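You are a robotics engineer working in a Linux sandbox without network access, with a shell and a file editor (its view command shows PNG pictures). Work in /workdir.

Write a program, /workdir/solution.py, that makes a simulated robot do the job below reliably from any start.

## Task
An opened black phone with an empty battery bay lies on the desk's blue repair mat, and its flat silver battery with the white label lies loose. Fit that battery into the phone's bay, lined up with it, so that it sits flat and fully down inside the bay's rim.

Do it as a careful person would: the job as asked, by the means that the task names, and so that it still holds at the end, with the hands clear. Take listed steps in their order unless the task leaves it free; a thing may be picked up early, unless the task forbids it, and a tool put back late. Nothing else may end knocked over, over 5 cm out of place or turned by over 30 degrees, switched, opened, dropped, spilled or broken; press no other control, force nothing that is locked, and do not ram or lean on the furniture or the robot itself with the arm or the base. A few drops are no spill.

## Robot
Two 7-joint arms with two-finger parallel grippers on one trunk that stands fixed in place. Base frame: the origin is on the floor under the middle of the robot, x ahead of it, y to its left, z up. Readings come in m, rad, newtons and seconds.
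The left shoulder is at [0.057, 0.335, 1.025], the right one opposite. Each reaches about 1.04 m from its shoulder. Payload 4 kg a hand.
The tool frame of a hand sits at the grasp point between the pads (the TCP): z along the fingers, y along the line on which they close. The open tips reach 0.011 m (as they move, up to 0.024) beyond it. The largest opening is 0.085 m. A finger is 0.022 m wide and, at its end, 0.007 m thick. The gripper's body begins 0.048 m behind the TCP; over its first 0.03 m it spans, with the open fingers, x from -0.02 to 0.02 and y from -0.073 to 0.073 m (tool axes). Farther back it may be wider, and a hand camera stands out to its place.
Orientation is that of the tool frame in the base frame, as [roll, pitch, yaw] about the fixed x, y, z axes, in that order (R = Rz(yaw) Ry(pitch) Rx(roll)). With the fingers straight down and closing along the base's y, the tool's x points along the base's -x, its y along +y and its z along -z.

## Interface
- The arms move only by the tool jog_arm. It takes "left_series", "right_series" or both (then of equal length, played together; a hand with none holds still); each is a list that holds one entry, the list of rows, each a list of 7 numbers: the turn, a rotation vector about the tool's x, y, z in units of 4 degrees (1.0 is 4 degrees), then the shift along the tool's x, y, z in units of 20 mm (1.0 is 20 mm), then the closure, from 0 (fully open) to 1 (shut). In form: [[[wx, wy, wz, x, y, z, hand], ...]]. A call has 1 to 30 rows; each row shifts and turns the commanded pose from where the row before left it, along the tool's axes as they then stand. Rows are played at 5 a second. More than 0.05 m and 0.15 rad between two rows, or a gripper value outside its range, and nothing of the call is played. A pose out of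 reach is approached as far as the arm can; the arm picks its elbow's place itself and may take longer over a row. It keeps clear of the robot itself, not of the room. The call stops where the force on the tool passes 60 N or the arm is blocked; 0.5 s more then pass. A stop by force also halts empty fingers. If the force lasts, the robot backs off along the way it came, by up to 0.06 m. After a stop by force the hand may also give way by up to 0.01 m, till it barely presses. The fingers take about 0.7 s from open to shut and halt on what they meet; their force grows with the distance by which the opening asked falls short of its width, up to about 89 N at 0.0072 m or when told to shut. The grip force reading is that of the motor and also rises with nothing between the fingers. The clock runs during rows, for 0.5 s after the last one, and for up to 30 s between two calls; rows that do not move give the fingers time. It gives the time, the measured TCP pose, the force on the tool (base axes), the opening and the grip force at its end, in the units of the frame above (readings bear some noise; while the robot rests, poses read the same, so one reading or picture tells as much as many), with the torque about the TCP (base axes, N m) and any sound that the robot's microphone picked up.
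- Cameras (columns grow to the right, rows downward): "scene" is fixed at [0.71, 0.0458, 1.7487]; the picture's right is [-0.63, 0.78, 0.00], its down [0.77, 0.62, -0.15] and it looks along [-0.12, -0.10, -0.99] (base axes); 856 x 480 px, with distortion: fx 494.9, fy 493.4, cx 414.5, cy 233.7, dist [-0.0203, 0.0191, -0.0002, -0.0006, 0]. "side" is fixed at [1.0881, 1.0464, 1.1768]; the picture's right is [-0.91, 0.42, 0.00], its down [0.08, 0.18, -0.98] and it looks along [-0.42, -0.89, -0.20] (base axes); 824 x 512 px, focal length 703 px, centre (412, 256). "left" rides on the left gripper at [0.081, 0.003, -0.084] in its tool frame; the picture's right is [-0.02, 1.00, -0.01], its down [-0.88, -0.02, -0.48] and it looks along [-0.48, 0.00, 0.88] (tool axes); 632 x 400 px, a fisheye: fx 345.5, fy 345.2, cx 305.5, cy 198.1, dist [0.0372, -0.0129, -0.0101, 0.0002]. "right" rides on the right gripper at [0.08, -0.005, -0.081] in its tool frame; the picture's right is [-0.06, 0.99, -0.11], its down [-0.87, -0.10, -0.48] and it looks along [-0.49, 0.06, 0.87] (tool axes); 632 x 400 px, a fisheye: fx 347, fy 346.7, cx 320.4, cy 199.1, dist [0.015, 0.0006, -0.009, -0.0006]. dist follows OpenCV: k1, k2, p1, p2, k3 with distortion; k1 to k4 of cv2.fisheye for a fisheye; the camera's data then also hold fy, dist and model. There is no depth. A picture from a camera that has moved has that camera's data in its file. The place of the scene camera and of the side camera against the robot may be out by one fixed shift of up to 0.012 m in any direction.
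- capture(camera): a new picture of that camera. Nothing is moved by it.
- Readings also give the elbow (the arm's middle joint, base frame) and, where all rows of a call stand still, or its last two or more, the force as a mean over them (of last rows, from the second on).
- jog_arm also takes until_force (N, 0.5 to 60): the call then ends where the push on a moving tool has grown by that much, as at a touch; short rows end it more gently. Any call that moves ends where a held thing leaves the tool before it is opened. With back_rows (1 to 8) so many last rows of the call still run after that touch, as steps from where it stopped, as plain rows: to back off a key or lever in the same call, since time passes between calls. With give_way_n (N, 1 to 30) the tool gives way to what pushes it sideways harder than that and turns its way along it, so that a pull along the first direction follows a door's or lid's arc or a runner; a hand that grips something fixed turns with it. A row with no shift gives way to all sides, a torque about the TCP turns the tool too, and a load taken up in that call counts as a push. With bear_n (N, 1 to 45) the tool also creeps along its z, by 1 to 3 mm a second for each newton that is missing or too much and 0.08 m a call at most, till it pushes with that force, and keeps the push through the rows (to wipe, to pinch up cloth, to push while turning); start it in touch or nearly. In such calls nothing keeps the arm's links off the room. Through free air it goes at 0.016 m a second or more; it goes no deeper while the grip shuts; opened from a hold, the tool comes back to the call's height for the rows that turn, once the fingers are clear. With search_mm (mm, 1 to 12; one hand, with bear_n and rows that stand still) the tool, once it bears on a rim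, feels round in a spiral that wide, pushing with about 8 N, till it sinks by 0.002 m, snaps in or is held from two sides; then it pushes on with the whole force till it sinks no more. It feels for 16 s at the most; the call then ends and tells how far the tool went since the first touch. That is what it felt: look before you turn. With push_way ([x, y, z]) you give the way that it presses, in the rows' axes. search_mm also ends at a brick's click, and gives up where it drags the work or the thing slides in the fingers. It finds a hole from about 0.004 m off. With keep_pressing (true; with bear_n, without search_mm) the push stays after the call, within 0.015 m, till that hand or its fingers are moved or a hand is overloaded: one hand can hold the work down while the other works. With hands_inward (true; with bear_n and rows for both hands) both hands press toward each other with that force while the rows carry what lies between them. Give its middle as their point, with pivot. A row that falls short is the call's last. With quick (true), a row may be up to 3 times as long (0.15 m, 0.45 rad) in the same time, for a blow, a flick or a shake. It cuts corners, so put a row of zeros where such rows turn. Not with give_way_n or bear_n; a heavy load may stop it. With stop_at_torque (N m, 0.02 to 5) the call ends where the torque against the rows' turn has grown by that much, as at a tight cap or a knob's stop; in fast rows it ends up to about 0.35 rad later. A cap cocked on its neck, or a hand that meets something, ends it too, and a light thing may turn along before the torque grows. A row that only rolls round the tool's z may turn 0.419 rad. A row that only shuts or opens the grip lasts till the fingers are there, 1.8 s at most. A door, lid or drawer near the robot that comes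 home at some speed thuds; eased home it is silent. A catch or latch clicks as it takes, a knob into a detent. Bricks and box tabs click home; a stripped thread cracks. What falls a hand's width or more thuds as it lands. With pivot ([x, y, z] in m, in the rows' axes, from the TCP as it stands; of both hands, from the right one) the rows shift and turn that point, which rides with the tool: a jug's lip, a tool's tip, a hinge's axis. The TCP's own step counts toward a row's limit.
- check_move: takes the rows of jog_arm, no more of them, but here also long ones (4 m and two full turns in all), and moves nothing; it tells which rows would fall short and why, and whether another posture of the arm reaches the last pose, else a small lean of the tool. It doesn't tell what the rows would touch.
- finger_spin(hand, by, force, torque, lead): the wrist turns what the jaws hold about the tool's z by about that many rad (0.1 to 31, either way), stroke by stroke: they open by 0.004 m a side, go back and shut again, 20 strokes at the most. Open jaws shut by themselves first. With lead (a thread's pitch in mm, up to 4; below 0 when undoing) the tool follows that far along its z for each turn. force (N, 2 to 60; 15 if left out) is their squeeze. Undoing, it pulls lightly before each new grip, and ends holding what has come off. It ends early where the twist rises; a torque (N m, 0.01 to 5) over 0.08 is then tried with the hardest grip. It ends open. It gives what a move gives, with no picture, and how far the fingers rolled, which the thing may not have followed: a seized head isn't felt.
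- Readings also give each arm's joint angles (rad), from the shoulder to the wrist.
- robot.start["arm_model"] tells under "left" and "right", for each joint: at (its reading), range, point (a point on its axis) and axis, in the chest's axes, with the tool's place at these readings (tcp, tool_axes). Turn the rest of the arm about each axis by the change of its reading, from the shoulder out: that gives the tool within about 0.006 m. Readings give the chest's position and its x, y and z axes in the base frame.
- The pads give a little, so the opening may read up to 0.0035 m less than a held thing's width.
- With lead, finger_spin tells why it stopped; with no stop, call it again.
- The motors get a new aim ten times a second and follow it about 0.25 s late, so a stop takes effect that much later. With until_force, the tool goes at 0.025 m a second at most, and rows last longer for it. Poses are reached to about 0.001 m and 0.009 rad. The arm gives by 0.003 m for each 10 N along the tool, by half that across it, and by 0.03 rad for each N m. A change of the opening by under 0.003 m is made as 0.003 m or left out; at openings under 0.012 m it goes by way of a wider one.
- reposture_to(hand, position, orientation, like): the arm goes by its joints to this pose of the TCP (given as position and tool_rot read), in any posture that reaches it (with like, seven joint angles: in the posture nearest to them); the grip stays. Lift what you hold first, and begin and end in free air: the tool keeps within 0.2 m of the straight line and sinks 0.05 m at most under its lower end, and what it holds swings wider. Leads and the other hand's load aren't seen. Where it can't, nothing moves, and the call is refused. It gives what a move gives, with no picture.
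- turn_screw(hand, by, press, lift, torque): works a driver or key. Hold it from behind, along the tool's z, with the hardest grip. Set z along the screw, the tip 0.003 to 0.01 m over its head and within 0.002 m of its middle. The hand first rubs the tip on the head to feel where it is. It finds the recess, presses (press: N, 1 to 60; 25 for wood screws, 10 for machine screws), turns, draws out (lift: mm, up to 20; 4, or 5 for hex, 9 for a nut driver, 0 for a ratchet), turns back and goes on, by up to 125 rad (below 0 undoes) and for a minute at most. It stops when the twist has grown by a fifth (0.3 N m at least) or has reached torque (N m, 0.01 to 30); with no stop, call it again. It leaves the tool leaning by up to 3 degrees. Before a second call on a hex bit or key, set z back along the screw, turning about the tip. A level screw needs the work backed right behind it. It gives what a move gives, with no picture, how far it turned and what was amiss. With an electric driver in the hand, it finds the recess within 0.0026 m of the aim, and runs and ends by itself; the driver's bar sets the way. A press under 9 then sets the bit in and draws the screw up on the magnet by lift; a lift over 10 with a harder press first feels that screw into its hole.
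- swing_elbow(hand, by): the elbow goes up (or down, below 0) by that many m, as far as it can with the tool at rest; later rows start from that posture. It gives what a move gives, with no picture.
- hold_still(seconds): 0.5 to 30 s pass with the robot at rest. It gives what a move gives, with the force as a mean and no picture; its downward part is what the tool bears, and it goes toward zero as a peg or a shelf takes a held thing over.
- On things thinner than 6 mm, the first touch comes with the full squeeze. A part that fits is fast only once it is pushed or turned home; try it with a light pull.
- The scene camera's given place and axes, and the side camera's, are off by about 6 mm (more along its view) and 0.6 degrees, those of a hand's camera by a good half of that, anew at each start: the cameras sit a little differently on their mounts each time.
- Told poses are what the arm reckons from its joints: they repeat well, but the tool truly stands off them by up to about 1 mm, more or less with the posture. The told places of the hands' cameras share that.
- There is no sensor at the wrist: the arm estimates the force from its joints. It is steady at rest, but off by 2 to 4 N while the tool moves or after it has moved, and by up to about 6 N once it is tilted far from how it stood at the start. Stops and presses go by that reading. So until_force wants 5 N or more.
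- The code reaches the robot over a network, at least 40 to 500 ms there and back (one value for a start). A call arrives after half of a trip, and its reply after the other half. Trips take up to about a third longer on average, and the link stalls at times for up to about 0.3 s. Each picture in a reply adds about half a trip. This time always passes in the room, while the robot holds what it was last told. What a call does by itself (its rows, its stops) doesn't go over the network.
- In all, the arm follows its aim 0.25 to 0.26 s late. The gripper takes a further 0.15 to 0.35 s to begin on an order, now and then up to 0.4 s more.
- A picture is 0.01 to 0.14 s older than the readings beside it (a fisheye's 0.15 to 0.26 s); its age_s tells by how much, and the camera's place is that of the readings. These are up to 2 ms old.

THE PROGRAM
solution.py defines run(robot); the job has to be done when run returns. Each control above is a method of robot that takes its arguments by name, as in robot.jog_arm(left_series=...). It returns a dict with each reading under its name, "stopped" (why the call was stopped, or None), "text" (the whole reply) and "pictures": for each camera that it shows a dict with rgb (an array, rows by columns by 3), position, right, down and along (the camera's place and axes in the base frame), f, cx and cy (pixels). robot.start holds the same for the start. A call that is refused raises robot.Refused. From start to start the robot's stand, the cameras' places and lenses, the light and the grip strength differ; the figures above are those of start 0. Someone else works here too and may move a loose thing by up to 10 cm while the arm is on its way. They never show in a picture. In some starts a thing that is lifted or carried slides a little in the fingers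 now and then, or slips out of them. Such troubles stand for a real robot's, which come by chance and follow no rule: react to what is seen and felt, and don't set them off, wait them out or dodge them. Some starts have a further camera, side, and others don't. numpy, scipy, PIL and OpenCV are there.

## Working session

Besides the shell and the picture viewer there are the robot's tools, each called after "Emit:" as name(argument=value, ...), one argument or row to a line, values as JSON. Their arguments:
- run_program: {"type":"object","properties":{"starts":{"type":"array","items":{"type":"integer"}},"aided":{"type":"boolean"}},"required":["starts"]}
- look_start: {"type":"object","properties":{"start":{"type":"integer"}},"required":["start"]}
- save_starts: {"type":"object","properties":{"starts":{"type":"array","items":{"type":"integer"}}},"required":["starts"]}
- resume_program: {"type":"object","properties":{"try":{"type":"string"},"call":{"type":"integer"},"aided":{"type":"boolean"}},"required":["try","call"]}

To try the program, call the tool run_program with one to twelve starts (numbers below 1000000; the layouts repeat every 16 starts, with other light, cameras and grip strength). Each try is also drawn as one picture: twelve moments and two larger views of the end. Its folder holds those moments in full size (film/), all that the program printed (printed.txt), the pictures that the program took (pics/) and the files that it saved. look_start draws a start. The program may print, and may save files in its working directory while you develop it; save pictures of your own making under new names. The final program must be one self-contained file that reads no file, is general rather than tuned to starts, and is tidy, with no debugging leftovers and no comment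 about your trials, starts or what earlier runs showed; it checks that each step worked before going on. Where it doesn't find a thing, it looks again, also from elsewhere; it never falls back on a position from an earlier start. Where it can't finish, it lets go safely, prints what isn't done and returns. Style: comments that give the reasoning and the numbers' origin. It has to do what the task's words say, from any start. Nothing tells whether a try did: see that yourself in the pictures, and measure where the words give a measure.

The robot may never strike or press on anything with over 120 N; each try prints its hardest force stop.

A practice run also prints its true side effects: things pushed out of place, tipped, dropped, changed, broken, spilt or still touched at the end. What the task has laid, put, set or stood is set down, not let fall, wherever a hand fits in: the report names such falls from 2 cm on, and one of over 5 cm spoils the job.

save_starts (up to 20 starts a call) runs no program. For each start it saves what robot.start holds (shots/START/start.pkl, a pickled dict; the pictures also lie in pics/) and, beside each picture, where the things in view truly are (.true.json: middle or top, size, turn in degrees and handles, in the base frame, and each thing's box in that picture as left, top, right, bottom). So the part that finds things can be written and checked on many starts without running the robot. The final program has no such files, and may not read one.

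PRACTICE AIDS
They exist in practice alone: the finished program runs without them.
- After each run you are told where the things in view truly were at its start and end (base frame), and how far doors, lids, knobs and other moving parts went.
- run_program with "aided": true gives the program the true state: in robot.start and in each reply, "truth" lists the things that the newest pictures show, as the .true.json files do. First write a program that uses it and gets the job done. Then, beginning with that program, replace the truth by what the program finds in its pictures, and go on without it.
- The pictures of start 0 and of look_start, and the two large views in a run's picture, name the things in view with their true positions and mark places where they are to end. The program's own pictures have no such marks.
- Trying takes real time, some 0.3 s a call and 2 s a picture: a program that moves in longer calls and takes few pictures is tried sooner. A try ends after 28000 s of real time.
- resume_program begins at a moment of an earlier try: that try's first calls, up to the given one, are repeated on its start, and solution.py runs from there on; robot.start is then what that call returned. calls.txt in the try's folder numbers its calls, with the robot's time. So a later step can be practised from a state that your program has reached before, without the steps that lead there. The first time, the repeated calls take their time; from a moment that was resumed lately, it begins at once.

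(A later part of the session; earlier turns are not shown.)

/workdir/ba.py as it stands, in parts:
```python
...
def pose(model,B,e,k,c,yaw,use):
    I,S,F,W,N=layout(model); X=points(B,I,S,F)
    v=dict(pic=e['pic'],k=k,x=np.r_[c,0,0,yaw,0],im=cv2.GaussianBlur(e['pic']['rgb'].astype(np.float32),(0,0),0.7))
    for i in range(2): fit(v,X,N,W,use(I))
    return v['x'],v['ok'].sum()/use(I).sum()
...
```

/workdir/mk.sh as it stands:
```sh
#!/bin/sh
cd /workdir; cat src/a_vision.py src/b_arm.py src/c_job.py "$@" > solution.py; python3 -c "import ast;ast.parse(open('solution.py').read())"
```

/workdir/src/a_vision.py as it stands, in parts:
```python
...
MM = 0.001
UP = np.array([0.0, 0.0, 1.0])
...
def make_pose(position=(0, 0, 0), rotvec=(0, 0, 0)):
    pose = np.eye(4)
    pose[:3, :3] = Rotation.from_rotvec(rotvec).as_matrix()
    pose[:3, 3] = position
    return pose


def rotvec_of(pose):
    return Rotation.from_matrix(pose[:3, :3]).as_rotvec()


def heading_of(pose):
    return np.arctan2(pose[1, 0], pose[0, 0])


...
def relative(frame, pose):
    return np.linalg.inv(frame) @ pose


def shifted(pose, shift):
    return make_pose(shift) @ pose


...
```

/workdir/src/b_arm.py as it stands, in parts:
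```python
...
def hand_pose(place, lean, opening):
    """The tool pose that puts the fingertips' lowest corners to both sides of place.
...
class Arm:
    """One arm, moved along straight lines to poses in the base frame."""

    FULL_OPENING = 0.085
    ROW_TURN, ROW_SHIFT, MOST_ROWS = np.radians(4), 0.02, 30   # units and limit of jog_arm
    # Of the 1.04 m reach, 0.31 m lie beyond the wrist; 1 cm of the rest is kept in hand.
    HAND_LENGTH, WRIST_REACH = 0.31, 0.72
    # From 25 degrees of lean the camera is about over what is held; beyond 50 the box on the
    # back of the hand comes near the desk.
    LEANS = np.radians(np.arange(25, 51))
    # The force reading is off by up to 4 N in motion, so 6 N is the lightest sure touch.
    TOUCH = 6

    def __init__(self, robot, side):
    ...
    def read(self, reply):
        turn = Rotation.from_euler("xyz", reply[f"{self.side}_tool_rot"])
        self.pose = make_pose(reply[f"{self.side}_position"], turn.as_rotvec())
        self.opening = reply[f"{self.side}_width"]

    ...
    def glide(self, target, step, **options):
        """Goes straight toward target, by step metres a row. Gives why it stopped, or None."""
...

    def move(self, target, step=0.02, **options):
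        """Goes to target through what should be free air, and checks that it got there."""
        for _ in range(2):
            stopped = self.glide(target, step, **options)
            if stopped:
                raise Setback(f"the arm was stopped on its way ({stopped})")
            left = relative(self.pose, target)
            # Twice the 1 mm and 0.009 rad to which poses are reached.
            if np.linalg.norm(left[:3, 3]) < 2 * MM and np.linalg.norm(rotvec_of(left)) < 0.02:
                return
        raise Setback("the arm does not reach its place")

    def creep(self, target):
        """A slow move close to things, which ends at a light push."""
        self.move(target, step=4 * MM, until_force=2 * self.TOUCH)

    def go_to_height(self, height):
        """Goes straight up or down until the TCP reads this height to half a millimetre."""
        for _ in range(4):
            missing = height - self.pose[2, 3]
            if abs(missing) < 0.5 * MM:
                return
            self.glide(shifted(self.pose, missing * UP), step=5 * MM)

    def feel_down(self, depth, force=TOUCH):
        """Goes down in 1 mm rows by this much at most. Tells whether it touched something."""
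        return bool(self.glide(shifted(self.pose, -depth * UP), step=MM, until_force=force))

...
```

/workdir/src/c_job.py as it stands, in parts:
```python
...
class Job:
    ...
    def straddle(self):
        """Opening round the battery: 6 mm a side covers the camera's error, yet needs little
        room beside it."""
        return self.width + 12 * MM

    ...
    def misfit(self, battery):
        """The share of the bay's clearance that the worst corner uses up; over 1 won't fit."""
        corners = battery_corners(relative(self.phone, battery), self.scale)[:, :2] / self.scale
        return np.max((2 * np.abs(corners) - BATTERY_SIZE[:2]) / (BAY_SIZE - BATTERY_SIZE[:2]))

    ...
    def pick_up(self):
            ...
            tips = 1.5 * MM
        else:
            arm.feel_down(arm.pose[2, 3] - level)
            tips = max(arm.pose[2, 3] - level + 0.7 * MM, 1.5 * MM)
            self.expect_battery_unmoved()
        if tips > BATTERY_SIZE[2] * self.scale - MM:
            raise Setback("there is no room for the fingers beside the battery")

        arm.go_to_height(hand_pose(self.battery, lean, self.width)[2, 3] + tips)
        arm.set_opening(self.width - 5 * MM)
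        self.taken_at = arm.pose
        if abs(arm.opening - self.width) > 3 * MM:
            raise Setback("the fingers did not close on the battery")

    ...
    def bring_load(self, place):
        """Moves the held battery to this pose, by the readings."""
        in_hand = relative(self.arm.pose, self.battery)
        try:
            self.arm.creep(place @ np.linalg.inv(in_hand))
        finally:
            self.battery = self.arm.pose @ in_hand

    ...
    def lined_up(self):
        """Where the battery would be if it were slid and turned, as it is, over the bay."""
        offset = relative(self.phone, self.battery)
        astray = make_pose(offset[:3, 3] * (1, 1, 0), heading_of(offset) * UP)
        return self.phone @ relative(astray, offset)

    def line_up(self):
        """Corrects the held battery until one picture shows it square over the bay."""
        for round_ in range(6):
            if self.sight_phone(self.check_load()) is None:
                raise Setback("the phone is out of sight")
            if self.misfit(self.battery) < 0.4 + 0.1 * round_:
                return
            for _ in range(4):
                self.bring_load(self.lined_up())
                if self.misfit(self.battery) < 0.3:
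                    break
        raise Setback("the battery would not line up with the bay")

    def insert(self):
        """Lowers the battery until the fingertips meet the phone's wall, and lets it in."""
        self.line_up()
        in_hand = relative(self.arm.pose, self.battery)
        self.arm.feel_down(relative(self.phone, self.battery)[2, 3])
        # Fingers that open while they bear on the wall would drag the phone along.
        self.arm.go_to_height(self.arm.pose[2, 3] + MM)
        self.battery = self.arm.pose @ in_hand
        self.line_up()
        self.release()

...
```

Emit:
run_program(
  starts=[96,103,101],
)

```text
start 96: the program ran to its end; ended at 92 s after 42 calls; force stops 0; side effects: none; picture: runs/009_start96/film.png
truly, at the start (base frame, m): old phone battery middle [0.864, 0.088, 0.82], turned -136.0 degrees; phone's battery bay top [0.729, 0.007, 0.819], turned -136.0 degrees; curved paper cutting middle [0.58, -0.155, 0.817], its own corners [[0.566, -0.143, 0.817], [0.561, -0.145, 0.817], [0.59, -0.173, 0.817], [0.599, -0.161, 0.817]], 100% lying open; computer mouse middle [0.556, -0.246, 0.833], turned -132.0 degrees; plastic pry sheet middle [0.621, -0.197, 0.817], its own corners [[0.625, -0.164, 0.817], [0.588, -0.196, 0.817], [0.637, -0.241, 0.817], [0.665, -0.201, 0.817]], 100% lying open; mouse pad middle [0.555, -0.277, 0.815], turned -136.0 degrees; pointed paper cutting middle [0.61, -0.263, 0.817], its own corners [[0.6, -0.251, 0.817], [0.591, -0.261, 0.817], [0.624, -0.271, 0.817], [0.624, -0.27, 0.817]], 100% lying open; yellow-capped screwdriver middle [0.668, -0.085, 0.821], turned 157.0 degrees; long paper cutting middle [0.668, -0.205, 0.816], its own corners [[0.666, -0.165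, 0.814], [0.648, -0.241, 0.817], [0.66, -0.239, 0.817], [0.684, -0.181, 0.814]], 100% lying open; bamboo toothbrush middle [0.704, -0.117, 0.824], turned -17.0 degrees; green screwdriver middle [0.7, -0.128, 0.821], turned 160.0 degrees; opened phone middle [0.737, 0.015, 0.822], turned -136.0 degrees; mouse cord middle [0.58, -0.421, 0.822]; front camera module middle [0.799, -0.189, 0.819], turned -86.0 degrees; SIM card middle [0.805, -0.205, 0.817], turned -114.0 degrees; side key strip middle [0.804, -0.214, 0.818], turned 172.0 degrees
truly, at the end (base frame, m): old phone battery middle [0.728, 0.007, 0.822], turned -136.0 degrees; phone's battery bay top [0.729, 0.007, 0.819], turned -136.0 degrees; opened phone middle [0.737, 0.015, 0.822], turned -136.0 degrees; cased phone middle [0.876, -0.079, 0.896], turned -134.0 degrees; yellow-capped screwdriver middle [0.668, -0.085, 0.821], turned 157.0 degrees; bamboo toothbrush middle [0.704, -0.117, 0.824], turned -17.0 degrees; green screwdriver middle [0.7, -0.128, 0.821], turned 160.0 degrees; silicone repair mat middle [0.89, -0.01, 0.819], turned -134.0 degrees; column clamp knob middle [0.905, -0.142, 0.982], turned to 0.0 degrees (shut 0.0, open 90.0); microscope focus block middle [0.956, -0.089, 1.004], slid to -0.0004 (shut -0.088, open 0.104); focus knob middle [0.967, -0.079, 0.981], turned to -10.5 degrees (shut -108.0, open 360.0); bubble wrap sleeve middle [0.964, -0.002, 0.874], its own corners [[0.921, 0.06, 0.819], [0.897, -0.037, 0.819], [1.004, -0.064, 0.931], [1.028, 0.033, 0.932]], 76% lying open; front camera module middle [0.799, -0.189, 0.819], turned -86.0 degrees; long paper cutting middle [0.668, -0.205, 0.816], its own corners [[0.666, -0.165, 0.814], [0.648, -0.241, 0.817], [0.66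, -0.239, 0.817], [0.684, -0.181, 0.814]], 100% lying open; curved paper cutting middle [0.58, -0.155, 0.817], its own corners [[0.566, -0.143, 0.817], [0.561, -0.145, 0.817], [0.59, -0.173, 0.817], [0.599, -0.161, 0.817]], 100% lying open; flux bottle cap middle [0.97, -0.078, 0.871], turned -136.0 degrees
truly, parts that move: column clamp knob turns from 0 (shut) to 90 (open) degrees: 0 at the start, 0 to 0 on the way, 0 at the end; microscope focus block slides from -88 (shut) to 104 (open) mm: -0.1 at the start, -0.4 to -0.1 on the way, -0.4 at the end; focus knob turns from -108 (shut) to 360 (open) degrees: -3.1 at the start, -10.5 to -3.1 on the way, -10.5 at the end; left desk drawer slides from 0 (shut) to 322 (open) mm: 0 at the start, 0 to 0 on the way, 0 at the end
The battery sits flat in the phone's bay.
rel [-0.11  0.06  2.86 -0.06  0.07 -0.12] k 1.034 drop -0.9 felt -1.7 pics 13

start 103: the program ran to its end; ended at 81 s after 50 calls; force stops 0; side effects: none; picture: runs/009_start103/film.png
truly, at the start (base frame, m): old phone battery middle [0.604, 0.615, 0.831], turned -97.0 degrees; phone's battery bay top [0.549, 0.466, 0.831], turned -97.0 degrees; opened phone middle [0.551, 0.477, 0.834], turned -97.0 degrees; computer mouse middle [0.574, 0.159, 0.845], turned -93.0 degrees; mouse wheel middle [0.6, 0.157, 0.848], turned to 0.0 degrees (shut 0.0, open 360.0); mouse pad middle [0.593, 0.134, 0.827], turned -97.0 degrees; silicone repair mat middle [0.687, 0.555, 0.831], turned -95.0 degrees; yellow-capped screwdriver middle [0.56, 0.356, 0.833], turned -165.0 degrees; cased phone middle [0.719, 0.491, 0.911], turned -95.0 degrees; alcohol bottle cap middle [0.683, 0.816, 0.999], turned -7.0 degrees; curved paper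 cutting middle [0.535, 0.245, 0.828], its own corners [[0.516, 0.246, 0.828], [0.514, 0.241, 0.828], [0.554, 0.237, 0.828], [0.554, 0.252, 0.828]], 100% lying open; SIM tray middle [0.667, 0.732, 0.83], turned -108.0 degrees; bubble wrap sleeve middle [0.74, 0.607, 0.886], its own corners [[0.667, 0.629, 0.83], [0.709, 0.538, 0.83], [0.81, 0.584, 0.943], [0.768, 0.676, 0.944]], 77% lying open; pointed paper cutting middle [0.626, 0.181, 0.828], its own corners [[0.611, 0.183, 0.828], [0.611, 0.168, 0.828], [0.642, 0.184, 0.828], [0.642, 0.185, 0.828]], 100% lying open; phone back cover middle [0.68, 0.714, 0.832], turned -96.0 degrees; bamboo toothbrush middle [0.608, 0.353, 0.835], turned 22.0 degrees
truly, at the end (base frame, m): old phone battery middle [0.55, 0.465, 0.834], turned -97.0 degrees; phone's battery bay top [0.55, 0.466, 0.831], turned -97.0 degrees; opened phone middle [0.551, 0.477, 0.834], turned -97.0 degrees; cased phone middle [0.719, 0.491, 0.911], turned -95.0 degrees; yellow-capped screwdriver middle [0.56, 0.356, 0.833], turned -165.0 degrees; bamboo toothbrush middle [0.608, 0.353, 0.835], turned 22.0 degrees; green screwdriver middle [0.612, 0.342, 0.833], turned -161.0 degrees; column clamp knob middle [0.782, 0.46, 0.995], turned to 0.0 degrees (shut 0.0, open 90.0); silicone repair mat middle [0.687, 0.555, 0.831], turned -95.0 degrees; microscope focus block middle [0.789, 0.534, 1.017], slid to -0.0003 (shut -0.089, open 0.105); focus knob middle [0.791, 0.549, 0.994], turned to -9.4 degrees (shut -108.0, open 360.0); bubble wrap sleeve middle [0.74, 0.607, 0.886], its own corners [[0.667, 0.629, 0.83], [0.709, 0.538, 0.83], [0.81, 0.584, 0.943], [0.768, 0.676, 0.944]], 77% lying open; front camera module middle [0.728, 0.357, 0.83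], turned -47.0 degrees; long paper cutting middle [0.635, 0.261, 0.827], its own corners [[0.608, 0.292, 0.825], [0.643, 0.221, 0.828], [0.651, 0.23, 0.828], [0.633, 0.29, 0.825]], 100% lying open; curved paper cutting middle [0.535, 0.245, 0.828], its own corners [[0.516, 0.246, 0.828], [0.514, 0.241, 0.828], [0.554, 0.237, 0.828], [0.554, 0.252, 0.828]], 100% lying open; flux bottle cap middle [0.792, 0.551, 0.881], turned -97.0 degrees
truly, parts that move: mouse wheel turns from 0 (shut) to 360 (open) degrees: 0 at the start, 0 to 0 on the way, 0 at the end; column clamp knob turns from 0 (shut) to 90 (open) degrees: 0 at the start, 0 to 0 on the way, 0 at the end; microscope focus block slides from -89 (shut) to 105 (open) mm: -0.1 at the start, -0.3 to -0.1 on the way, -0.3 at the end; focus knob turns from -108 (shut) to 360 (open) degrees: -3.2 at the start, -9.4 to -3.2 on the way, -9.4 at the end; left desk drawer slides from 0 (shut) to 324 (open) mm: 0 at the start, 0 to 0 on the way, 0 at the end
The battery sits flat in the phone's bay.
rel [-0.87 -0.15  2.89 -0.08  0.34  0.32] k 1.036 drop -4.8 felt -1.6 pics 15

start 101: the program ran to its end; ended at 76 s after 37 calls; force stops 0; side effects: none; picture: runs/009_start101/film.png
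truly, at the start (base frame, m): old phone battery middle [0.822, -0.033, 0.742], turned -137.0 degrees; phone's battery bay top [0.696, -0.104, 0.741], turned -137.0 degrees; curved paper cutting middle [0.557, -0.249, 0.739], its own corners [[0.544, -0.238, 0.739], [0.54, -0.24, 0.739], [0.565, -0.266, 0.739], [0.574, -0.255, 0.739]], 100% lying open; computer mouse middle [0.533, -0.332, 0.754], turned -133.0 degrees; mouse wheel middle [0.55, -0.348, 0.757], turned to 0.0 degrees (shut 0.0, open 360.0); plastic pry sheet middle [0.593, -0.289, 0.739], its own corners [[0.598, -0.258, 0.739], [0.563, -0.287, 0.739], [0.607, -0.329, 0.739], [0.633, -0.293, 0.739]], 100% lying open; mouse pad middle [0.531, -0.36, 0.737], turned -137.0 degrees; pointed paper cutting middle [0.582, -0.348, 0.739], its own corners [[0.573, -0.337, 0.739], [0.564, -0.347, 0.739], [0.595, -0.355, 0.739], [0.595, -0.354, 0.739]], 100% lying open; yellow-capped screwdriver middle [0.639, -0.187, 0.743], turned 155.0 degrees; long paper cutting middle [0.636, -0.297, 0.738], its own corners [[0.635, -0.26, 0.736], [0.617, -0.329, 0.739], [0.628, -0.328, 0.739], [0.651, -0.275, 0.736]], 100% lying open; bamboo toothbrush middle [0.671, -0.217, 0.746], turned -19.0 degrees; green screwdriver middle [0.667, -0.227, 0.743], turned 159.0 degrees; opened phone middle [0.704, -0.097, 0.744], turned -137.0 degrees; front camera module middle [0.757, -0.285, 0.741], turned -87.0 degrees; mouse cord middle [0.541, -0.498, 0.744]; column clamp knob middle [0.854, -0.244, 0.891], turned to 0.0 degrees (shut 0.0, open 90.0)
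truly, at the end (base frame, m): old phone battery middle [0.696, -0.104, 0.744], turned -137.0 degrees; phone's battery bay top [0.696, -0.104, 0.741], turned -137.0 degrees; opened phone middle [0.704, -0.097, 0.744], turned -137.0 degrees; cased phone middle [0.829, -0.186, 0.813], turned -135.0 degrees; yellow-capped screwdriver middle [0.639, -0.187, 0.743], turned 155.0 degrees; bamboo toothbrush middle [0.671, -0.217, 0.746], turned -19.0 degrees; green screwdriver middle [0.667, -0.227, 0.743], turned 159.0 degrees; column clamp knob middle [0.854, -0.244, 0.891], turned to 0.0 degrees (shut 0.0, open 90.0); silicone repair mat middle [0.844, -0.123, 0.741], turned -136.0 degrees; microscope focus block middle [0.903, -0.198, 0.91], slid to -0.0003 (shut -0.081, open 0.095); focus knob middle [0.913, -0.188, 0.89], turned to -10.8 degrees (shut -108.0, open 360.0); bubble wrap sleeve middle [0.911, -0.118, 0.792], its own corners [[0.874, -0.06, 0.741], [0.85, -0.148, 0.741], [0.947, -0.175, 0.844], [0.971, -0.087, 0.844]], 77% lying open; front camera module middle [0.757, -0.285, 0.741], turned -87.0 degrees; long paper cutting middle [0.636, -0.297, 0.738], its own corners [[0.635, -0.26, 0.736], [0.617, -0.329, 0.739], [0.628, -0.328, 0.739], [0.651, -0.275, 0.736]], 100% lying open; curved paper cutting middle [0.557, -0.249, 0.739], its own corners [[0.544, -0.238, 0.739], [0.54, -0.24, 0.739], [0.565, -0.266, 0.739], [0.574, -0.255, 0.739]], 100% lying open; flux bottle cap middle [0.915, -0.188, 0.79], turned -137.0 degrees
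truly, parts that move: mouse wheel turns from 0 (shut) to 360 (open) degrees: 0 at the start, 0 to 0 on the way, 0 at the end; column clamp knob turns from 0 (shut) to 90 (open) degrees: 0 at the start, 0 to 0 on the way, 0 at the end; microscope focus block slides from -81 (shut) to 95 (open) mm: -0.1 at the start, -0.3 to -0.1 on the way, -0.3 at the end; focus knob turns from -108 (shut) to 360 (open) degrees: -2.9 at the start, -10.8 to -2.9 on the way, -10.8 at the end; left desk drawer slides from 0 (shut) to 295 (open) mm: 0 at the start, 0 to 0 on the way, 0 at the end
The battery sits flat in the phone's bay.
rel [-0.24  0.06  2.58 -0.12 -0.01 -0.03] k 0.946 drop 2.0 felt -1.0 pics 12
```

```bash
cd /workdir; cat runs/009_start103/trace.txt | cut -c1-210; ls runs/009_start103; head -5 runs/009_start103/calls.txt
```

```text
   0.0 #-1 left [ 387.5   589.8  1049.9   179.91    0.    179.91] w 85.3 g 0.1 F [0.0, 0.0, 0.0] q [ 1.5 -0.1  1.3 -2.4] 
   0.0 #0 right [ 376.4     2.7  1073.4   179.91    0.   -179.97] w 85.3 g 0.1 F [0.0, 0.0, 0.0] q [ 1.3 -0.   1.5  2.3] 
   0.0 #1 PIC 0
   0.0 > measure_scale
   8.7   #2 left [549.4  463.3  961.7  179.74 -25.1   83.19] w 85.3 g 0.1 F [-0.1, 0.8, 0.3] q [ 1.6  0.5  1.1 -1.7] 
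   8.7   #3 PIC 1
   8.7   phone [552.57 462.89 820.13   0.36  -0.16  82.96] sup 0.94 fits 26 rel [153.8  -34.17   0.91  -0.36   0.16   0.11] misfit 97.80 hi -1.5
   8.7   > inspect
  11.0     #4 left [ 552.5   464.7   870.8  -179.74  -24.92   82.51] w 85.3 g 0.1 F [0.2, 0.3, 0.3] q [ 1.7  0.6  0.8 -1.8] 
  11.0     #5 PIC 2
  11.0     phone [553.21 462.63 821.29   0.33   0.09  82.96] sup 0.97 fits 2 rel [153.98 -33.52   0.4   -0.34  -0.09   0.11] misfit 97.91 hi -2.1
  11.0 > pick_up
  13.0   #6 left [ 552.5   464.7   871.   -179.79  -24.92   82.62] w 77.1 g 0.0 F [0.1, 0.1, 0.3] q [ 1.7  0.6  0.8 -1.8] 
  13.0   > inspect
  15.7     #7 left [605.5  614.5  873.6  179.97 -24.92  83.19] w 77.1 g 0.1 F [0.7, -0.4, -0.6] q [ 1.4  0.5  0.9 -1.5] 
  15.7     #8 PIC 3
  15.7     battery [608.06 612.45 823.33   0.61   0.07  82.97] sup 0.98 fits 2 in hand [ -22.75    2.75   44.87 -179.46  -25.      0.23] k 1.036 drop 0.0
  17.7   #9 left [608.2  614.9  860.2  179.97 -24.92  83.19] w 77.1 g 0.1 F [0.9, 0.1, 0.2] q [ 1.4  0.5  0.9 -1.5] 
  17.7   #10 PIC 4
  17.7   battery [608.24 612.49 823.27   1.83  -0.07  83.01] sup 1.00 fits 2 in hand [ -17.73    0.31   32.48 -178.22  -24.86    0.19] k 1.036 drop 0.0
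  22.5   #11 left [608.8  614.4  845.3  179.97 -24.92  83.19] w 77.1 g 0.2 F [1.2, -0.2, 1.4] q [ 1.4  0.5  0.8 -1.5] stopped in row 20 (left hand): the force on the tool changed by as much as was asked; the co
  22.5   #12 PIC 5
  22.5   battery [608.22 612.55 822.95   0.69   0.14  83.03] sup 1.00 fits 2 in hand [ -11.15   -0.37   19.47 -179.35  -25.07    0.16] k 1.036 drop 0.0
  24.0   #13 left [608.4  614.4  850.   179.97 -24.92  83.19] w 77.1 g 0.1 F [1.8, 0.1, -1.6] q [ 1.4  0.5  0.8 -1.5] 
  26.2   #14 left [608.5  614.3  850.2  179.97 -24.92  83.19] w 66.1 g 33.5 F [2.4, -0.1, -1.2] q [ 1.4  0.5  0.8 -1.5] 
  26.2 > carry
  26.2   #15 PIC 6
  26.2   battery [612.06 612.44 827.7    0.31   0.11  83.13] sup 1.00 fits 2 in hand [ -10.78    3.74   19.8  -179.68  -25.04    0.05] k 1.036 drop -4.8
  28.5   #16 left [608.6  615.2  868.2  179.97 -24.92  83.19] w 66.1 g 33.0 F [0.5, -0.4, -0.3] q [ 1.4  0.5  0.9 -1.5] 
  28.5   #17 PIC 7
  28.5   battery [612.4  613.33 845.86  -0.22   0.1   83.18] sup 0.99 fits 2 in hand [-10.69   3.98  19.67 179.81 -25.02   0.  ] k 1.036 drop -4.8
  35.3   #18 left [ 565.5   506.4   868.   -179.97  -24.98   83.08] w 66.1 g 33.1 F [0.6, 2.1, -2.0] q [ 1.6  0.5  0.8 -1.7] 
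  38.5   #19 left [549.3  466.2  867.8  179.97 -24.92  83.19] w 66.1 g 33.5 F [0.4, 0.4, -0.1] q [ 1.7  0.6  0.8 -1.8] 
  38.5 > insert
  38.5   > line_up
  38.5     #20 PIC 8
  38.5     battery [552.69 464.58 845.45   0.38   0.17  83.17] sup 1.00 fits 2 in hand [ -10.51    3.55   19.76 -179.59  -25.09    0.01] k 1.036 drop -4.8
  38.5     phone [552.82 463.27 827.97   0.53   0.27  82.88] sup 0.92 fits 2 rel [ 1.2   0.46 17.49 -0.15 -0.1   0.29] misfit 0.88 hi 15.0
  40.0     #21 left [549.5  465.5  867.4  179.97 -24.92  82.68] w 66.1 g 33.3 F [0.1, 0.6, -0.1] q [ 1.7  0.6  0.8 -1.8] 
  41.2     #22 left [549.8  464.5  867.2  179.97 -24.92  82.68] w 66.1 g 33.5 F [-0.5, 0.6, -0.3] q [ 1.7  0.6  0.8 -1.8] 
  42.5     #23 left [ 549.6   464.6   867.5  -179.98  -24.92   83.19] w 66.1 g 33.1 F [-0.7, 0.2, -1.0] q [ 1.7  0.6  0.8 -1.8] 
  43.7     #24 left [ 549.4   465.6   867.7  -179.97  -24.87   82.68] w 66.1 g 32.9 F [-0.4, -0.2, -0.5] q [ 1.7  0.6  0.8 -1.8] 
  43.7     #25 PIC 9
  43.7     battery [552.99 463.77 845.11   0.3    0.2   82.67] sup 1.00 fits 2 in hand [ -10.73    3.81   19.92 -179.74  -25.07    0.02] k 1.036 drop -4.8
  43.7     phone [553.26 463.19 828.12   0.58   0.3   82.93] sup 0.92 fits 2 rel [ 0.45  0.51 16.99 -0.28 -0.1  -0.25] misfit 0.60 hi 14.5
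  45.1     #26 left [549.7  464.7  867.2  179.98 -24.87  83.19] w 66.1 g 33.5 F [-0.2, 0.2, -1.2] q [ 1.7  0.6  0.8 -1.8] 
  46.4     #27 left [549.7  464.7  867.4  179.98 -24.87  83.19] w 66.1 g 33.0 F [-0.3, 0.3, -1.2] q [ 1.7  0.6  0.8 -1.8] 
  47.6     #28 left [549.3  465.5  868.1  179.97 -24.87  82.68] w 66.1 g 33.1 F [0.3, 0.1, -1.8] q [ 1.7  0.6  0.8 -1.8] 
  48.8     #29 left [550.7  464.9  867.8  179.97 -24.87  82.68] w 66.1 g 33.0 F [0.2, 0.7, -1.6] q [ 1.7  0.6  0.8 -1.8] 
  48.8     #30 PIC 10
  48.8     battery [554.29 462.64 845.26   0.48   0.12  82.69] sup 1.00 fits 2 in hand [ -11.1     3.84   19.7  -179.48  -24.99   -0.02] k 1.036 drop -4.8
  48.8     phone [553.16 462.87 827.69   0.52   0.23  82.94] sup 0.88 fits 2 rel [-0.16 -0.99 17.58 -0.04 -0.11 -0.25] misfit 1.01 hi 15.0
  50.3     #31 left [549.6  465.7  867.5  179.97 -24.92  83.19] w 66.1 g 33.2 F [0.6, 0.2, -1.9] q [ 1.7  0.6  0.8 -1.8] 
  51.5     #32 left [549.7  464.6  867.3  179.97 -24.92  83.19] w 66.1 g 33.0 F [0.7, 0.2, -1.8] q [ 1.7  0.6  0.8 -1.8] 
  52.7     #33 left [549.4  465.9  867.2  179.97 -24.92  82.74] w 66.1 g 33.6 F [0.4, -0.1, -1.6] q [ 1.7  0.6  0.8 -1.8] 
  53.9     #34 left [549.8  464.4  868.1  179.97 -24.92  82.74] w 66.1 g 33.1 F [0.7, 0.6, -1.4] q [ 1.7  0.6  0.8 -1.8] 
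  53.9     #35 PIC 11
  53.9     battery [553.36 462.67 845.86   0.52   0.2   82.67] sup 1.00 fits 2 in hand [ -10.52    3.74   19.63 -179.47  -25.12    0.05] k 1.036 drop -4.8
  53.9     phone [553.25 462.99 828.09   0.74   0.2   82.96] sup 0.91 fits 2 rel [-0.37  0.08 17.77 -0.22 -0.01 -0.29] misfit 0.34 hi 15.2
  57.6   #36 left [549.6  464.7  858.3  179.62 -24.87  82.91] w 66.1 g 33.4 F [0.8, -0.1, 1.2] q [ 1.7  0.6  0.8 -1.8] stopped in row 14 (left hand): the force on the tool changed by as much as was asked; the c
  58.8   #37 left [549.6  464.8  858.9  179.74 -24.87  82.91] w 66.1 g 32.9 F [1.4, 0.4, -0.3] q [ 1.7  0.6  0.8 -1.8] 
  58.8   > line_up
  58.8     #38 PIC 12
  58.8     battery [553.67 462.89 836.86   0.14   0.12  82.79] sup 1.00 fits 2 in hand [ -10.54    4.19   19.43 -179.62  -24.99    0.  ] k 1.036 drop -4.8
  58.8     phone [553.48 463.19 827.88   0.47   0.13  82.92] sup 0.80 fits 2 rel [-0.29 -0.15  8.98 -0.33 -0.01 -0.12] misfit 0.24 hi 6.5
  58.8   > release
  61.1     #39 left [ 549.7   464.8   859.   -179.79  -24.81   82.68] w 78.0 g 0.2 F [0.6, 0.2, 0.5] q [ 1.7  0.6  0.8 -1.8] 
  63.0     #40 left [ 550.    464.5   889.2  -179.79  -24.81   82.68] w 78.0 g 0.0 F [-0.7, 0.0, -0.8] q [ 1.7  0.5  0.9 -1.8] 
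  63.0 > look_at_bay
  63.0   > inspect
  64.2     #41 left [553.2  465.8  878.1  179.91 -25.38  82.79] w 78.0 g 0.1 F [-1.1, 0.0, 0.2] q [ 1.7  0.6  0.8 -1.8] 
  64.2     #42 PIC 13
  64.2     battery [553.37 462.38 830.96   0.4    0.18  83.11] sup 0.97 fits 2 in hand [ -23.25    0.53   41.15 -179.34  -25.56   -0.4 ] k 1.036 drop -4.8
  64.2     phone [553.34 463.14 827.98   0.45   0.03  82.93] sup 0.95 fits 2 rel [-0.75 -0.1   2.98 -0.05  0.15  0.18] misfit 0.55 hi 0.4
  64.2 > press
  66.9   #43 left [553.3  465.8  878.3  179.79 -25.38  82.91] w 33.1 g 0.0 F [-1.1, 0.0, 0.1] q [ 1.7  0.6  0.8 -1.8] 
  68.5   #44 left [ 554.2   462.2   869.2  -179.91  -24.81   83.25] w 33.1 g 0.0 F [-0.5, 0.3, -0.7] q [ 1.7  0.5  0.8 -1.8] 
  71.7   #45 left [ 554.3   461.5   861.4  -179.97  -24.81   83.25] w 33.1 g 0.1 F [-1.2, 1.1, 5.2] q [ 1.7  0.6  0.8 -1.8] 
  73.3   #46 left [ 553.6   461.5   879.7  -179.91  -24.81   83.25] w 33.1 g 0.0 F [0.2, 0.3, -1.4] q [ 1.7  0.5  0.9 -1.8] 
  75.6   #47 left [ 553.5   461.5   879.6  -179.91  -24.81   83.25] w 78.0 g 0.0 F [0.2, 0.3, -1.4] q [ 1.7  0.5  0.9 -1.8] 
  75.6 > look_at_bay
  75.6   > inspect
  76.8     #48 left [ 554.5   465.7   878.9  -179.91  -24.81   82.79] w 78.0 g 0.2 F [0.3, -1.6, 0.4] q [ 1.7  0.5  0.9 -1.8] 
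  76.8     #49 PIC 14
  76.8     battery [553.17 462.34 830.6    0.33   0.25  83.19] sup 0.98 fits 2 in hand [ -23.44   -0.83   42.37 -179.58  -25.06   -0.4 ] k 1.036 drop -4.8
  76.8     phone [553.12 463.22 827.71   0.42  -0.08  82.87] sup 0.92 fits 2 rel [-0.87 -0.15  2.89 -0.08  0.34  0.32] misfit 0.68 hi 0.5
  80.8 #50 left [ 554.    465.5   999.6  -179.91  -24.81   82.79] w 78.0 g 0.1 F [0.0, 0.8, -2.7] q [ 1.5  0.5  1.2 -1.6] 
calls.txt
film
film.png
pics
pics.pkl
printed.txt
solution.py
trace.txt
1 0.1 s capture
2 8.7 s jog_arm
3 8.9 s capture
4 11.0 s jog_arm
5 11.1 s capture
```

View /workdir/runs/009_start96/film.png

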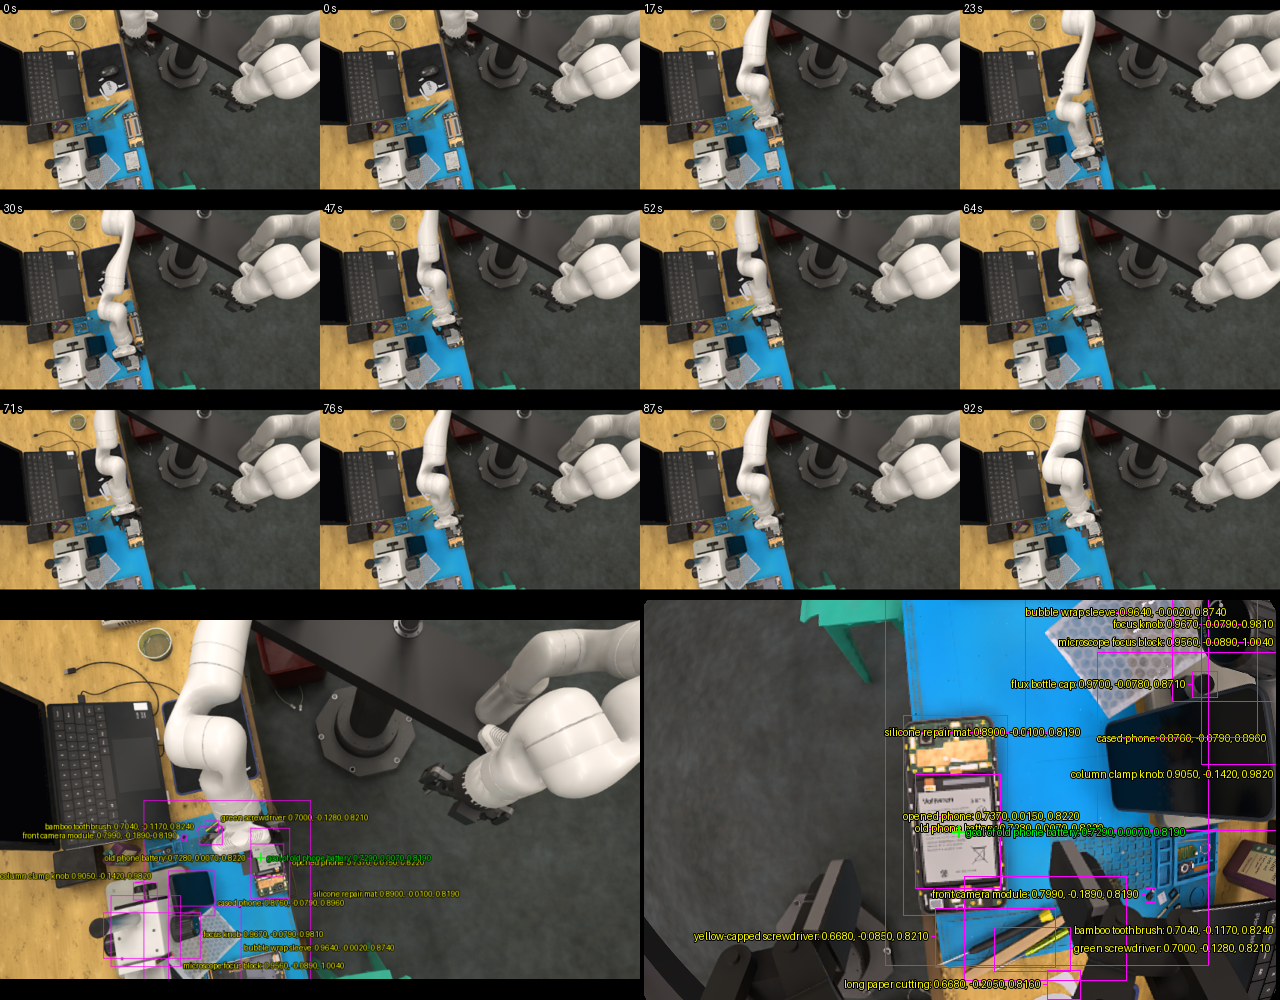

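```bash
cd /workdir; python3 - <<'E'
s=open('src/b_arm.py').read()
i=s.index('    def go_to_height'); j=s.index('    def feel_down')
s=s[:i]+'''    def settle(self, target):
        """Takes out a small error in position and heading.

        The arm comes to rest on a grid, so only whole steps of that are asked for: parts of a
        step would add up and make it hop to and fro.
        """
        for _ in range(3):
            shift = np.round((target[:3, 3] - self.pose[:3, 3]) / self.GRID) * self.GRID
            turn = round(heading_of(target @ np.linalg.inv(self.pose)) / self.GRID_TURN)
            if not (shift.any() or turn):
                return
            turned = self.pose @ make_pose(rotvec=turn * self.GRID_TURN * self.pose[2, :3])
            self.glide(shifted(turned, shift), step=4 * MM)

'''+s[j:]
s=s.replace('''    # Of the 1.04 m''','''    GRID, GRID_TURN = 1 * MM, 0.009                            # how finely poses are reached
    # Of the 1.04 m''')
open('src/b_arm.py','w').write(s)
s=open('src/c_job.py').read()
s=s.replace('self.width + 12 * MM','self.width + 17 * MM')
s=s.replace('''        arm.go_to_height(hand_pose(self.battery, lean, self.width)[2, 3] + tips)''','''        arm.settle(hand_pose(shifted(self.battery, tips * UP), lean, self.width))''')
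s=s.replace('''        self.arm.go_to_height(self.arm.pose[2, 3] + MM)''','''        self.arm.settle(shifted(self.arm.pose, 1.2 * MM * UP))''')
s=s.replace('''            if self.misfit(self.battery) < 0.4 + 0.1 * round_:
                return
            for _ in range(4):
                self.bring_load(self.lined_up())
                if self.misfit(self.battery) < 0.3:
                    break
''','''            if self.misfit(self.battery) < 0.45 + 0.1 * round_:
                return
            self.bring_load(self.lined_up())
''')
s=s.replace('''        try:
            self.arm.creep(place @ np.linalg.inv(in_hand))
''','''        target = place @ np.linalg.inv(in_hand)
        try:
            if not self.arm.is_at(target):
                self.arm.creep(target)
            self.arm.settle(target)
''')
open('src/c_job.py','w').write(s)
s=open('src/b_arm.py').read()
s=s.replace('''            left = relative(self.pose, target)
            # Twice the 1 mm and 0.009 rad to which poses are reached.
            if np.linalg.norm(left[:3, 3]) < 2 * MM and np.linalg.norm(rotvec_of(left)) < 0.02:
                return
''','''            if self.is_at(target):
                return
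''')
s=s.replace('''    def move(self''','''    def is_at(self, target):
        left = relative(self.pose, target)
        return (np.linalg.norm(left[:3, 3]) < 2.5 * self.GRID
                and np.linalg.norm(rotvec_of(left)) < 2.5 * self.GRID_TURN)

    def move(self''')
open('src/b_arm.py','w').write(s)
E
./mk.sh src/z_debug.py
```

```text
(no output)
```

Emit:
run_program(
  starts=[200,201,202,203,204,205,206,207,209,210],
)

```text
start 200: the program ran to its end; ended at 126 s after 60 calls; force stops 0; side effects: none; picture: runs/010_start200/film.png
truly, at the start (base frame, m): old phone battery middle [0.802, 0.048, 0.843], turned -134.0 degrees; phone's battery bay top [0.666, -0.039, 0.843], turned -134.0 degrees; curved paper cutting middle [0.518, -0.209, 0.84], its own corners [[0.503, -0.198, 0.84], [0.499, -0.2, 0.84], [0.529, -0.228, 0.84], [0.538, -0.215, 0.84]], 100% lying open; computer mouse middle [0.496, -0.304, 0.857], turned -130.0 degrees; mouse wheel middle [0.516, -0.321, 0.861], turned to -0.0 degrees (shut 0.0, open 360.0); plastic pry sheet middle [0.561, -0.252, 0.841], its own corners [[0.564, -0.217, 0.841], [0.527, -0.252, 0.841], [0.579, -0.296, 0.841], [0.606, -0.255, 0.841]], 100% lying open; yellow-capped screwdriver middle [0.607, -0.135, 0.845], turned 158.0 degrees; mouse pad middle [0.496, -0.336, 0.839], turned -134.0 degrees; pointed paper cutting middle [0.552, -0.319, 0.84], its own corners [[0.542, -0.308, 0.84], [0.532, -0.319, 0.84], [0.567, -0.327, 0.84], [0.567, -0.326, 0.84]], 100% lying open; long paper cutting middle [0.61, -0.258, 0.839], its own corners [[0.606, -0.217, 0.837], [0.59, -0.296, 0.841], [0.602, -0.293, 0.84], [0.626, -0.233, 0.837]], 100% lying open; bamboo toothbrush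 middle [0.644, -0.167, 0.848], turned -16.0 degrees; green screwdriver middle [0.64, -0.179, 0.845], turned 162.0 degrees; opened phone middle [0.674, -0.031, 0.846], turned -134.0 degrees; front camera module middle [0.744, -0.238, 0.843], turned -84.0 degrees; SIM card middle [0.751, -0.255, 0.841], turned -112.0 degrees; cased phone middle [0.819, -0.123, 0.921], turned -132.0 degrees
truly, at the end (base frame, m): old phone battery middle [0.666, -0.041, 0.846], turned -134.0 degrees; phone's battery bay top [0.667, -0.04, 0.843], turned -134.0 degrees; opened phone middle [0.675, -0.032, 0.846], turned -134.0 degrees; cased phone middle [0.819, -0.123, 0.921], turned -132.0 degrees; yellow-capped screwdriver middle [0.607, -0.135, 0.845], turned 158.0 degrees; bamboo toothbrush middle [0.644, -0.167, 0.848], turned -16.0 degrees; green screwdriver middle [0.64, -0.179, 0.845], turned 162.0 degrees; silicone repair mat middle [0.832, -0.052, 0.843], turned -133.0 degrees; column clamp knob middle [0.851, -0.187, 1.01], turned to 0.0 degrees (shut 0.0, open 90.0); microscope focus block middle [0.902, -0.132, 1.032], slid to -0.0004 (shut -0.091, open 0.107); focus knob middle [0.913, -0.12, 1.009], turned to -13.4 degrees (shut -108.0, open 360.0); bubble wrap sleeve middle [0.908, -0.042, 0.899], its own corners [[0.862, 0.021, 0.843], [0.84, -0.079, 0.843], [0.951, -0.104, 0.958], [0.972, -0.004, 0.958]], 76% lying open; front camera module middle [0.744, -0.238, 0.843], turned -84.0 degrees; long paper cutting middle [0.61, -0.258, 0.839], its own corners [[0.606, -0.217, 0.837], [0.59, -0.296, 0.841], [0.602, -0.293, 0.84], [0.626, -0.233, 0.837]], 100% lying open; curved paper cutting middle [0.518, -0.209, 0.84], its own corners [[0.503, -0.198, 0.84], [0.499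, -0.2, 0.84], [0.529, -0.228, 0.84], [0.538, -0.215, 0.84]], 100% lying open; flux bottle cap middle [0.916, -0.12, 0.896], turned -134.0 degrees
truly, parts that move: mouse wheel turns from 0 (shut) to 360 (open) degrees: -0 at the start, -0 to -0 on the way, -0 at the end; column clamp knob turns from 0 (shut) to 90 (open) degrees: 0 at the start, 0 to 0 on the way, 0 at the end; microscope focus block slides from -91 (shut) to 107 (open) mm: -0.1 at the start, -0.4 to -0.1 on the way, -0.4 at the end; focus knob turns from -108 (shut) to 360 (open) degrees: -3 at the start, -13.4 to -3 on the way, -13.4 at the end; left desk drawer slides from 0 (shut) to 330 (open) mm: 0 at the start, 0 to 0 on the way, 0 at the end
Looking again: the arm was stopped on its way (stopped in row 23 (right hand): the held thing left the tool; the commanded pose is now the measured one).
The battery sits flat in the phone's bay.
rel [-1.21  0.41  2.8   0.1   0.07 -0.04] k 1.061 drop 2.0 felt -1.3 pics 18

start 201: the program ran to its end; ended at 7 s after 3 calls; force stops 0; side effects: none; picture: runs/010_start201/film.png
truly, at the start (base frame, m): old phone battery middle [0.824, -0.029, 0.75], turned -140.0 degrees; phone's battery bay top [0.693, -0.095, 0.749], turned -140.0 degrees; mouse wheel middle [0.532, -0.334, 0.765], turned to -0.0 degrees (shut 0.0, open 360.0); computer mouse middle [0.516, -0.316, 0.762], turned -136.0 degrees; pointed paper cutting middle [0.565, -0.336, 0.747], its own corners [[0.556, -0.324, 0.747], [0.547, -0.333, 0.747], [0.577, -0.344, 0.747], [0.577, -0.343, 0.747]], 100% lying open; plastic pry sheet middle [0.579, -0.276, 0.747], its own corners [[0.585, -0.245, 0.747], [0.549, -0.273, 0.747], [0.591, -0.318, 0.747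], [0.619, -0.283, 0.747]], 100% lying open; mouse pad middle [0.513, -0.345, 0.745], turned -140.0 degrees; long paper cutting middle [0.622, -0.286, 0.746], its own corners [[0.623, -0.249, 0.744], [0.601, -0.318, 0.747], [0.612, -0.317, 0.747], [0.639, -0.265, 0.744]], 100% lying open; curved paper cutting middle [0.544, -0.234, 0.747], its own corners [[0.532, -0.222, 0.747], [0.528, -0.224, 0.747], [0.552, -0.252, 0.747], [0.562, -0.241, 0.747]], 100% lying open; laptop's Space key middle [0.701, -0.471, 0.815], slid to -0.0 (shut 0.0, open 0.001); laptop middle [0.685, -0.482, 0.806], turned -140.0 degrees; laptop's AltGr key middle [0.653, -0.512, 0.815], slid to -0.0 (shut 0.0, open 0.001); green screwdriver middle [0.657, -0.218, 0.751], turned 156.0 degrees; laptop's Alt key middle [0.749, -0.431, 0.815], slid to -0.0 (shut 0.0, open 0.001); laptop's B key middle [0.707, -0.491, 0.822], slid to -0.0 (shut 0.0, open 0.001); laptop's V key middle [0.723, -0.477, 0.822], slid to -0.0 (shut 0.0, open 0.001)
truly, at the end (base frame, m): old phone battery middle [0.824, -0.029, 0.75], turned -140.0 degrees; phone's battery bay top [0.693, -0.095, 0.749], turned -140.0 degrees; plastic pry sheet middle [0.579, -0.276, 0.747], its own corners [[0.585, -0.245, 0.747], [0.549, -0.273, 0.747], [0.591, -0.318, 0.747], [0.619, -0.283, 0.747]], 100% lying open; long paper cutting middle [0.622, -0.286, 0.746], its own corners [[0.623, -0.249, 0.744], [0.601, -0.318, 0.747], [0.612, -0.317, 0.747], [0.639, -0.265, 0.744]], 100% lying open; curved paper cutting middle [0.544, -0.234, 0.747], its own corners [[0.532, -0.222, 0.747], [0.528, -0.224, 0.747], [0.552, -0.252, 0.747], [0.562, -0.241, 0.747]], 100% lying open; mouse wheel middle [0.532, -0.334, 0.765], turned to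 -0.0 degrees (shut 0.0, open 360.0); green screwdriver middle [0.657, -0.218, 0.751], turned 156.0 degrees; yellow-capped screwdriver middle [0.631, -0.175, 0.751], turned 152.0 degrees; bamboo toothbrush middle [0.662, -0.208, 0.754], turned -22.0 degrees; computer mouse middle [0.516, -0.316, 0.762], turned -136.0 degrees; pointed paper cutting middle [0.565, -0.336, 0.747], its own corners [[0.556, -0.324, 0.747], [0.547, -0.333, 0.747], [0.577, -0.344, 0.747], [0.577, -0.343, 0.747]], 100% lying open; mouse pad middle [0.513, -0.345, 0.745], turned -140.0 degrees; column clamp knob middle [0.845, -0.245, 0.901], turned to 0.0 degrees (shut 0.0, open 90.0); front camera module middle [0.745, -0.281, 0.749], turned -90.0 degrees; SIM card middle [0.749, -0.297, 0.747], turned -118.0 degrees; side key strip middle [0.747, -0.305, 0.748], turned 168.0 degrees
truly, parts that move: mouse wheel turns from 0 (shut) to 360 (open) degrees: -0 at the start, -0 to -0 on the way, -0 at the end; laptop's Space key slides from 0 (shut) to 1 (open) mm: -0 at the start, -0 to -0 on the way, -0 at the end; laptop's AltGr key slides from 0 (shut) to 1 (open) mm: -0 at the start, -0 to -0 on the way, -0 at the end; laptop's Alt key slides from 0 (shut) to 1 (open) mm: -0 at the start, -0 to -0 on the way, -0 at the end; laptop's B key slides from 0 (shut) to 1 (open) mm: -0 at the start, -0 to -0 on the way, -0 at the end; laptop's V key slides from 0 (shut) to 1 (open) mm: -0 at the start, -0 to -0 on the way, -0 at the end; column clamp knob turns from 0 (shut) to 90 (open) degrees: 0 at the start, 0 to 0 on the way, 0 at the end
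Not done: the battery is not fitted into the phone's bay, as the arm does not reach its place.

start 202: the program ran to its end; ended at 82 s after 51 calls; force stops 0; side effects: none; picture: runs/010_start202/film.png
truly, at the start (base frame, m): old phone battery middle [0.805, 0.016, 0.753], turned -134.0 degrees; phone's battery bay top [0.683, -0.062, 0.753], turned -134.0 degrees; mouse wheel middle [0.549, -0.314, 0.769], turned to -0.0 degrees (shut 0.0, open 360.0); computer mouse middle [0.531, -0.299, 0.766], turned -130.0 degrees; plastic pry sheet middle [0.589, -0.252, 0.751], its own corners [[0.592, -0.222, 0.751], [0.559, -0.252, 0.751], [0.605, -0.292, 0.751], [0.629, -0.255, 0.751]], 100% lying open; pointed paper cutting middle [0.581, -0.313, 0.751], its own corners [[0.571, -0.302, 0.751], [0.563, -0.312, 0.751], [0.594, -0.32, 0.751], [0.594, -0.318, 0.751]], 100% lying open; curved paper cutting middle [0.55, -0.214, 0.751], its own corners [[0.537, -0.204, 0.751], [0.533, -0.206, 0.751], [0.56, -0.231, 0.751], [0.568, -0.22, 0.751]], 100% lying open; long paper cutting middle [0.632, -0.258, 0.75], its own corners [[0.63, -0.221, 0.748], [0.615, -0.292, 0.751], [0.626, -0.29, 0.751], [0.647, -0.236, 0.748]], 100% lying open; mouse pad middle [0.531, -0.327, 0.749], turned -134.0 degrees; green screwdriver middle [0.66, -0.187, 0.755], turned 161.0 degrees; yellow-capped screwdriver middle [0.63, -0.148, 0.755], turned 158.0 degrees; bamboo toothbrush middle [0.664, -0.177, 0.757], turned -16.0 degrees; laptop's Space key middle [0.729, -0.432, 0.818], slid to -0.0 (shut 0.0, open 0.001); laptop middle [0.714, -0.444, 0.809], turned -134.0 degrees; laptop's Alt key middle [0.773, -0.387, 0.818], slid to -0.0 (shut 0.0, open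 0.001); front camera module middle [0.753, -0.24, 0.753], turned -84.0 degrees
truly, at the end (base frame, m): old phone battery middle [0.683, -0.061, 0.756], turned -134.0 degrees; phone's battery bay top [0.683, -0.063, 0.753], turned -134.0 degrees; column clamp knob middle [0.848, -0.195, 0.903], turned to 0.0 degrees (shut 0.0, open 90.0); microscope focus block middle [0.895, -0.145, 0.922], slid to -0.0002 (shut -0.081, open 0.095); cased phone middle [0.82, -0.138, 0.822], turned -132.0 degrees; focus knob middle [0.904, -0.135, 0.902], turned to -8.1 degrees (shut -108.0, open 360.0); opened phone middle [0.691, -0.055, 0.756], turned -134.0 degrees; yellow-capped screwdriver middle [0.63, -0.148, 0.755], turned 158.0 degrees; bamboo toothbrush middle [0.664, -0.177, 0.757], turned -16.0 degrees; green screwdriver middle [0.66, -0.187, 0.755], turned 161.0 degrees; silicone repair mat middle [0.832, -0.074, 0.753], turned -133.0 degrees; bubble wrap sleeve middle [0.899, -0.065, 0.803], its own corners [[0.859, -0.009, 0.753], [0.839, -0.098, 0.752], [0.938, -0.121, 0.856], [0.957, -0.031, 0.856]], 77% lying open; microscope head middle [0.984, -0.063, 0.952], slid to -0.0009 (shut -0.011, open 0.038); flux bottle cap middle [0.907, -0.135, 0.8], turned -134.0 degrees; front camera module middle [0.753, -0.24, 0.753], turned -84.0 degrees; long paper cutting middle [0.632, -0.258, 0.75], its own corners [[0.63, -0.221, 0.748], [0.615, -0.292, 0.751], [0.626, -0.29, 0.751], [0.647, -0.236, 0.748]], 100% lying open
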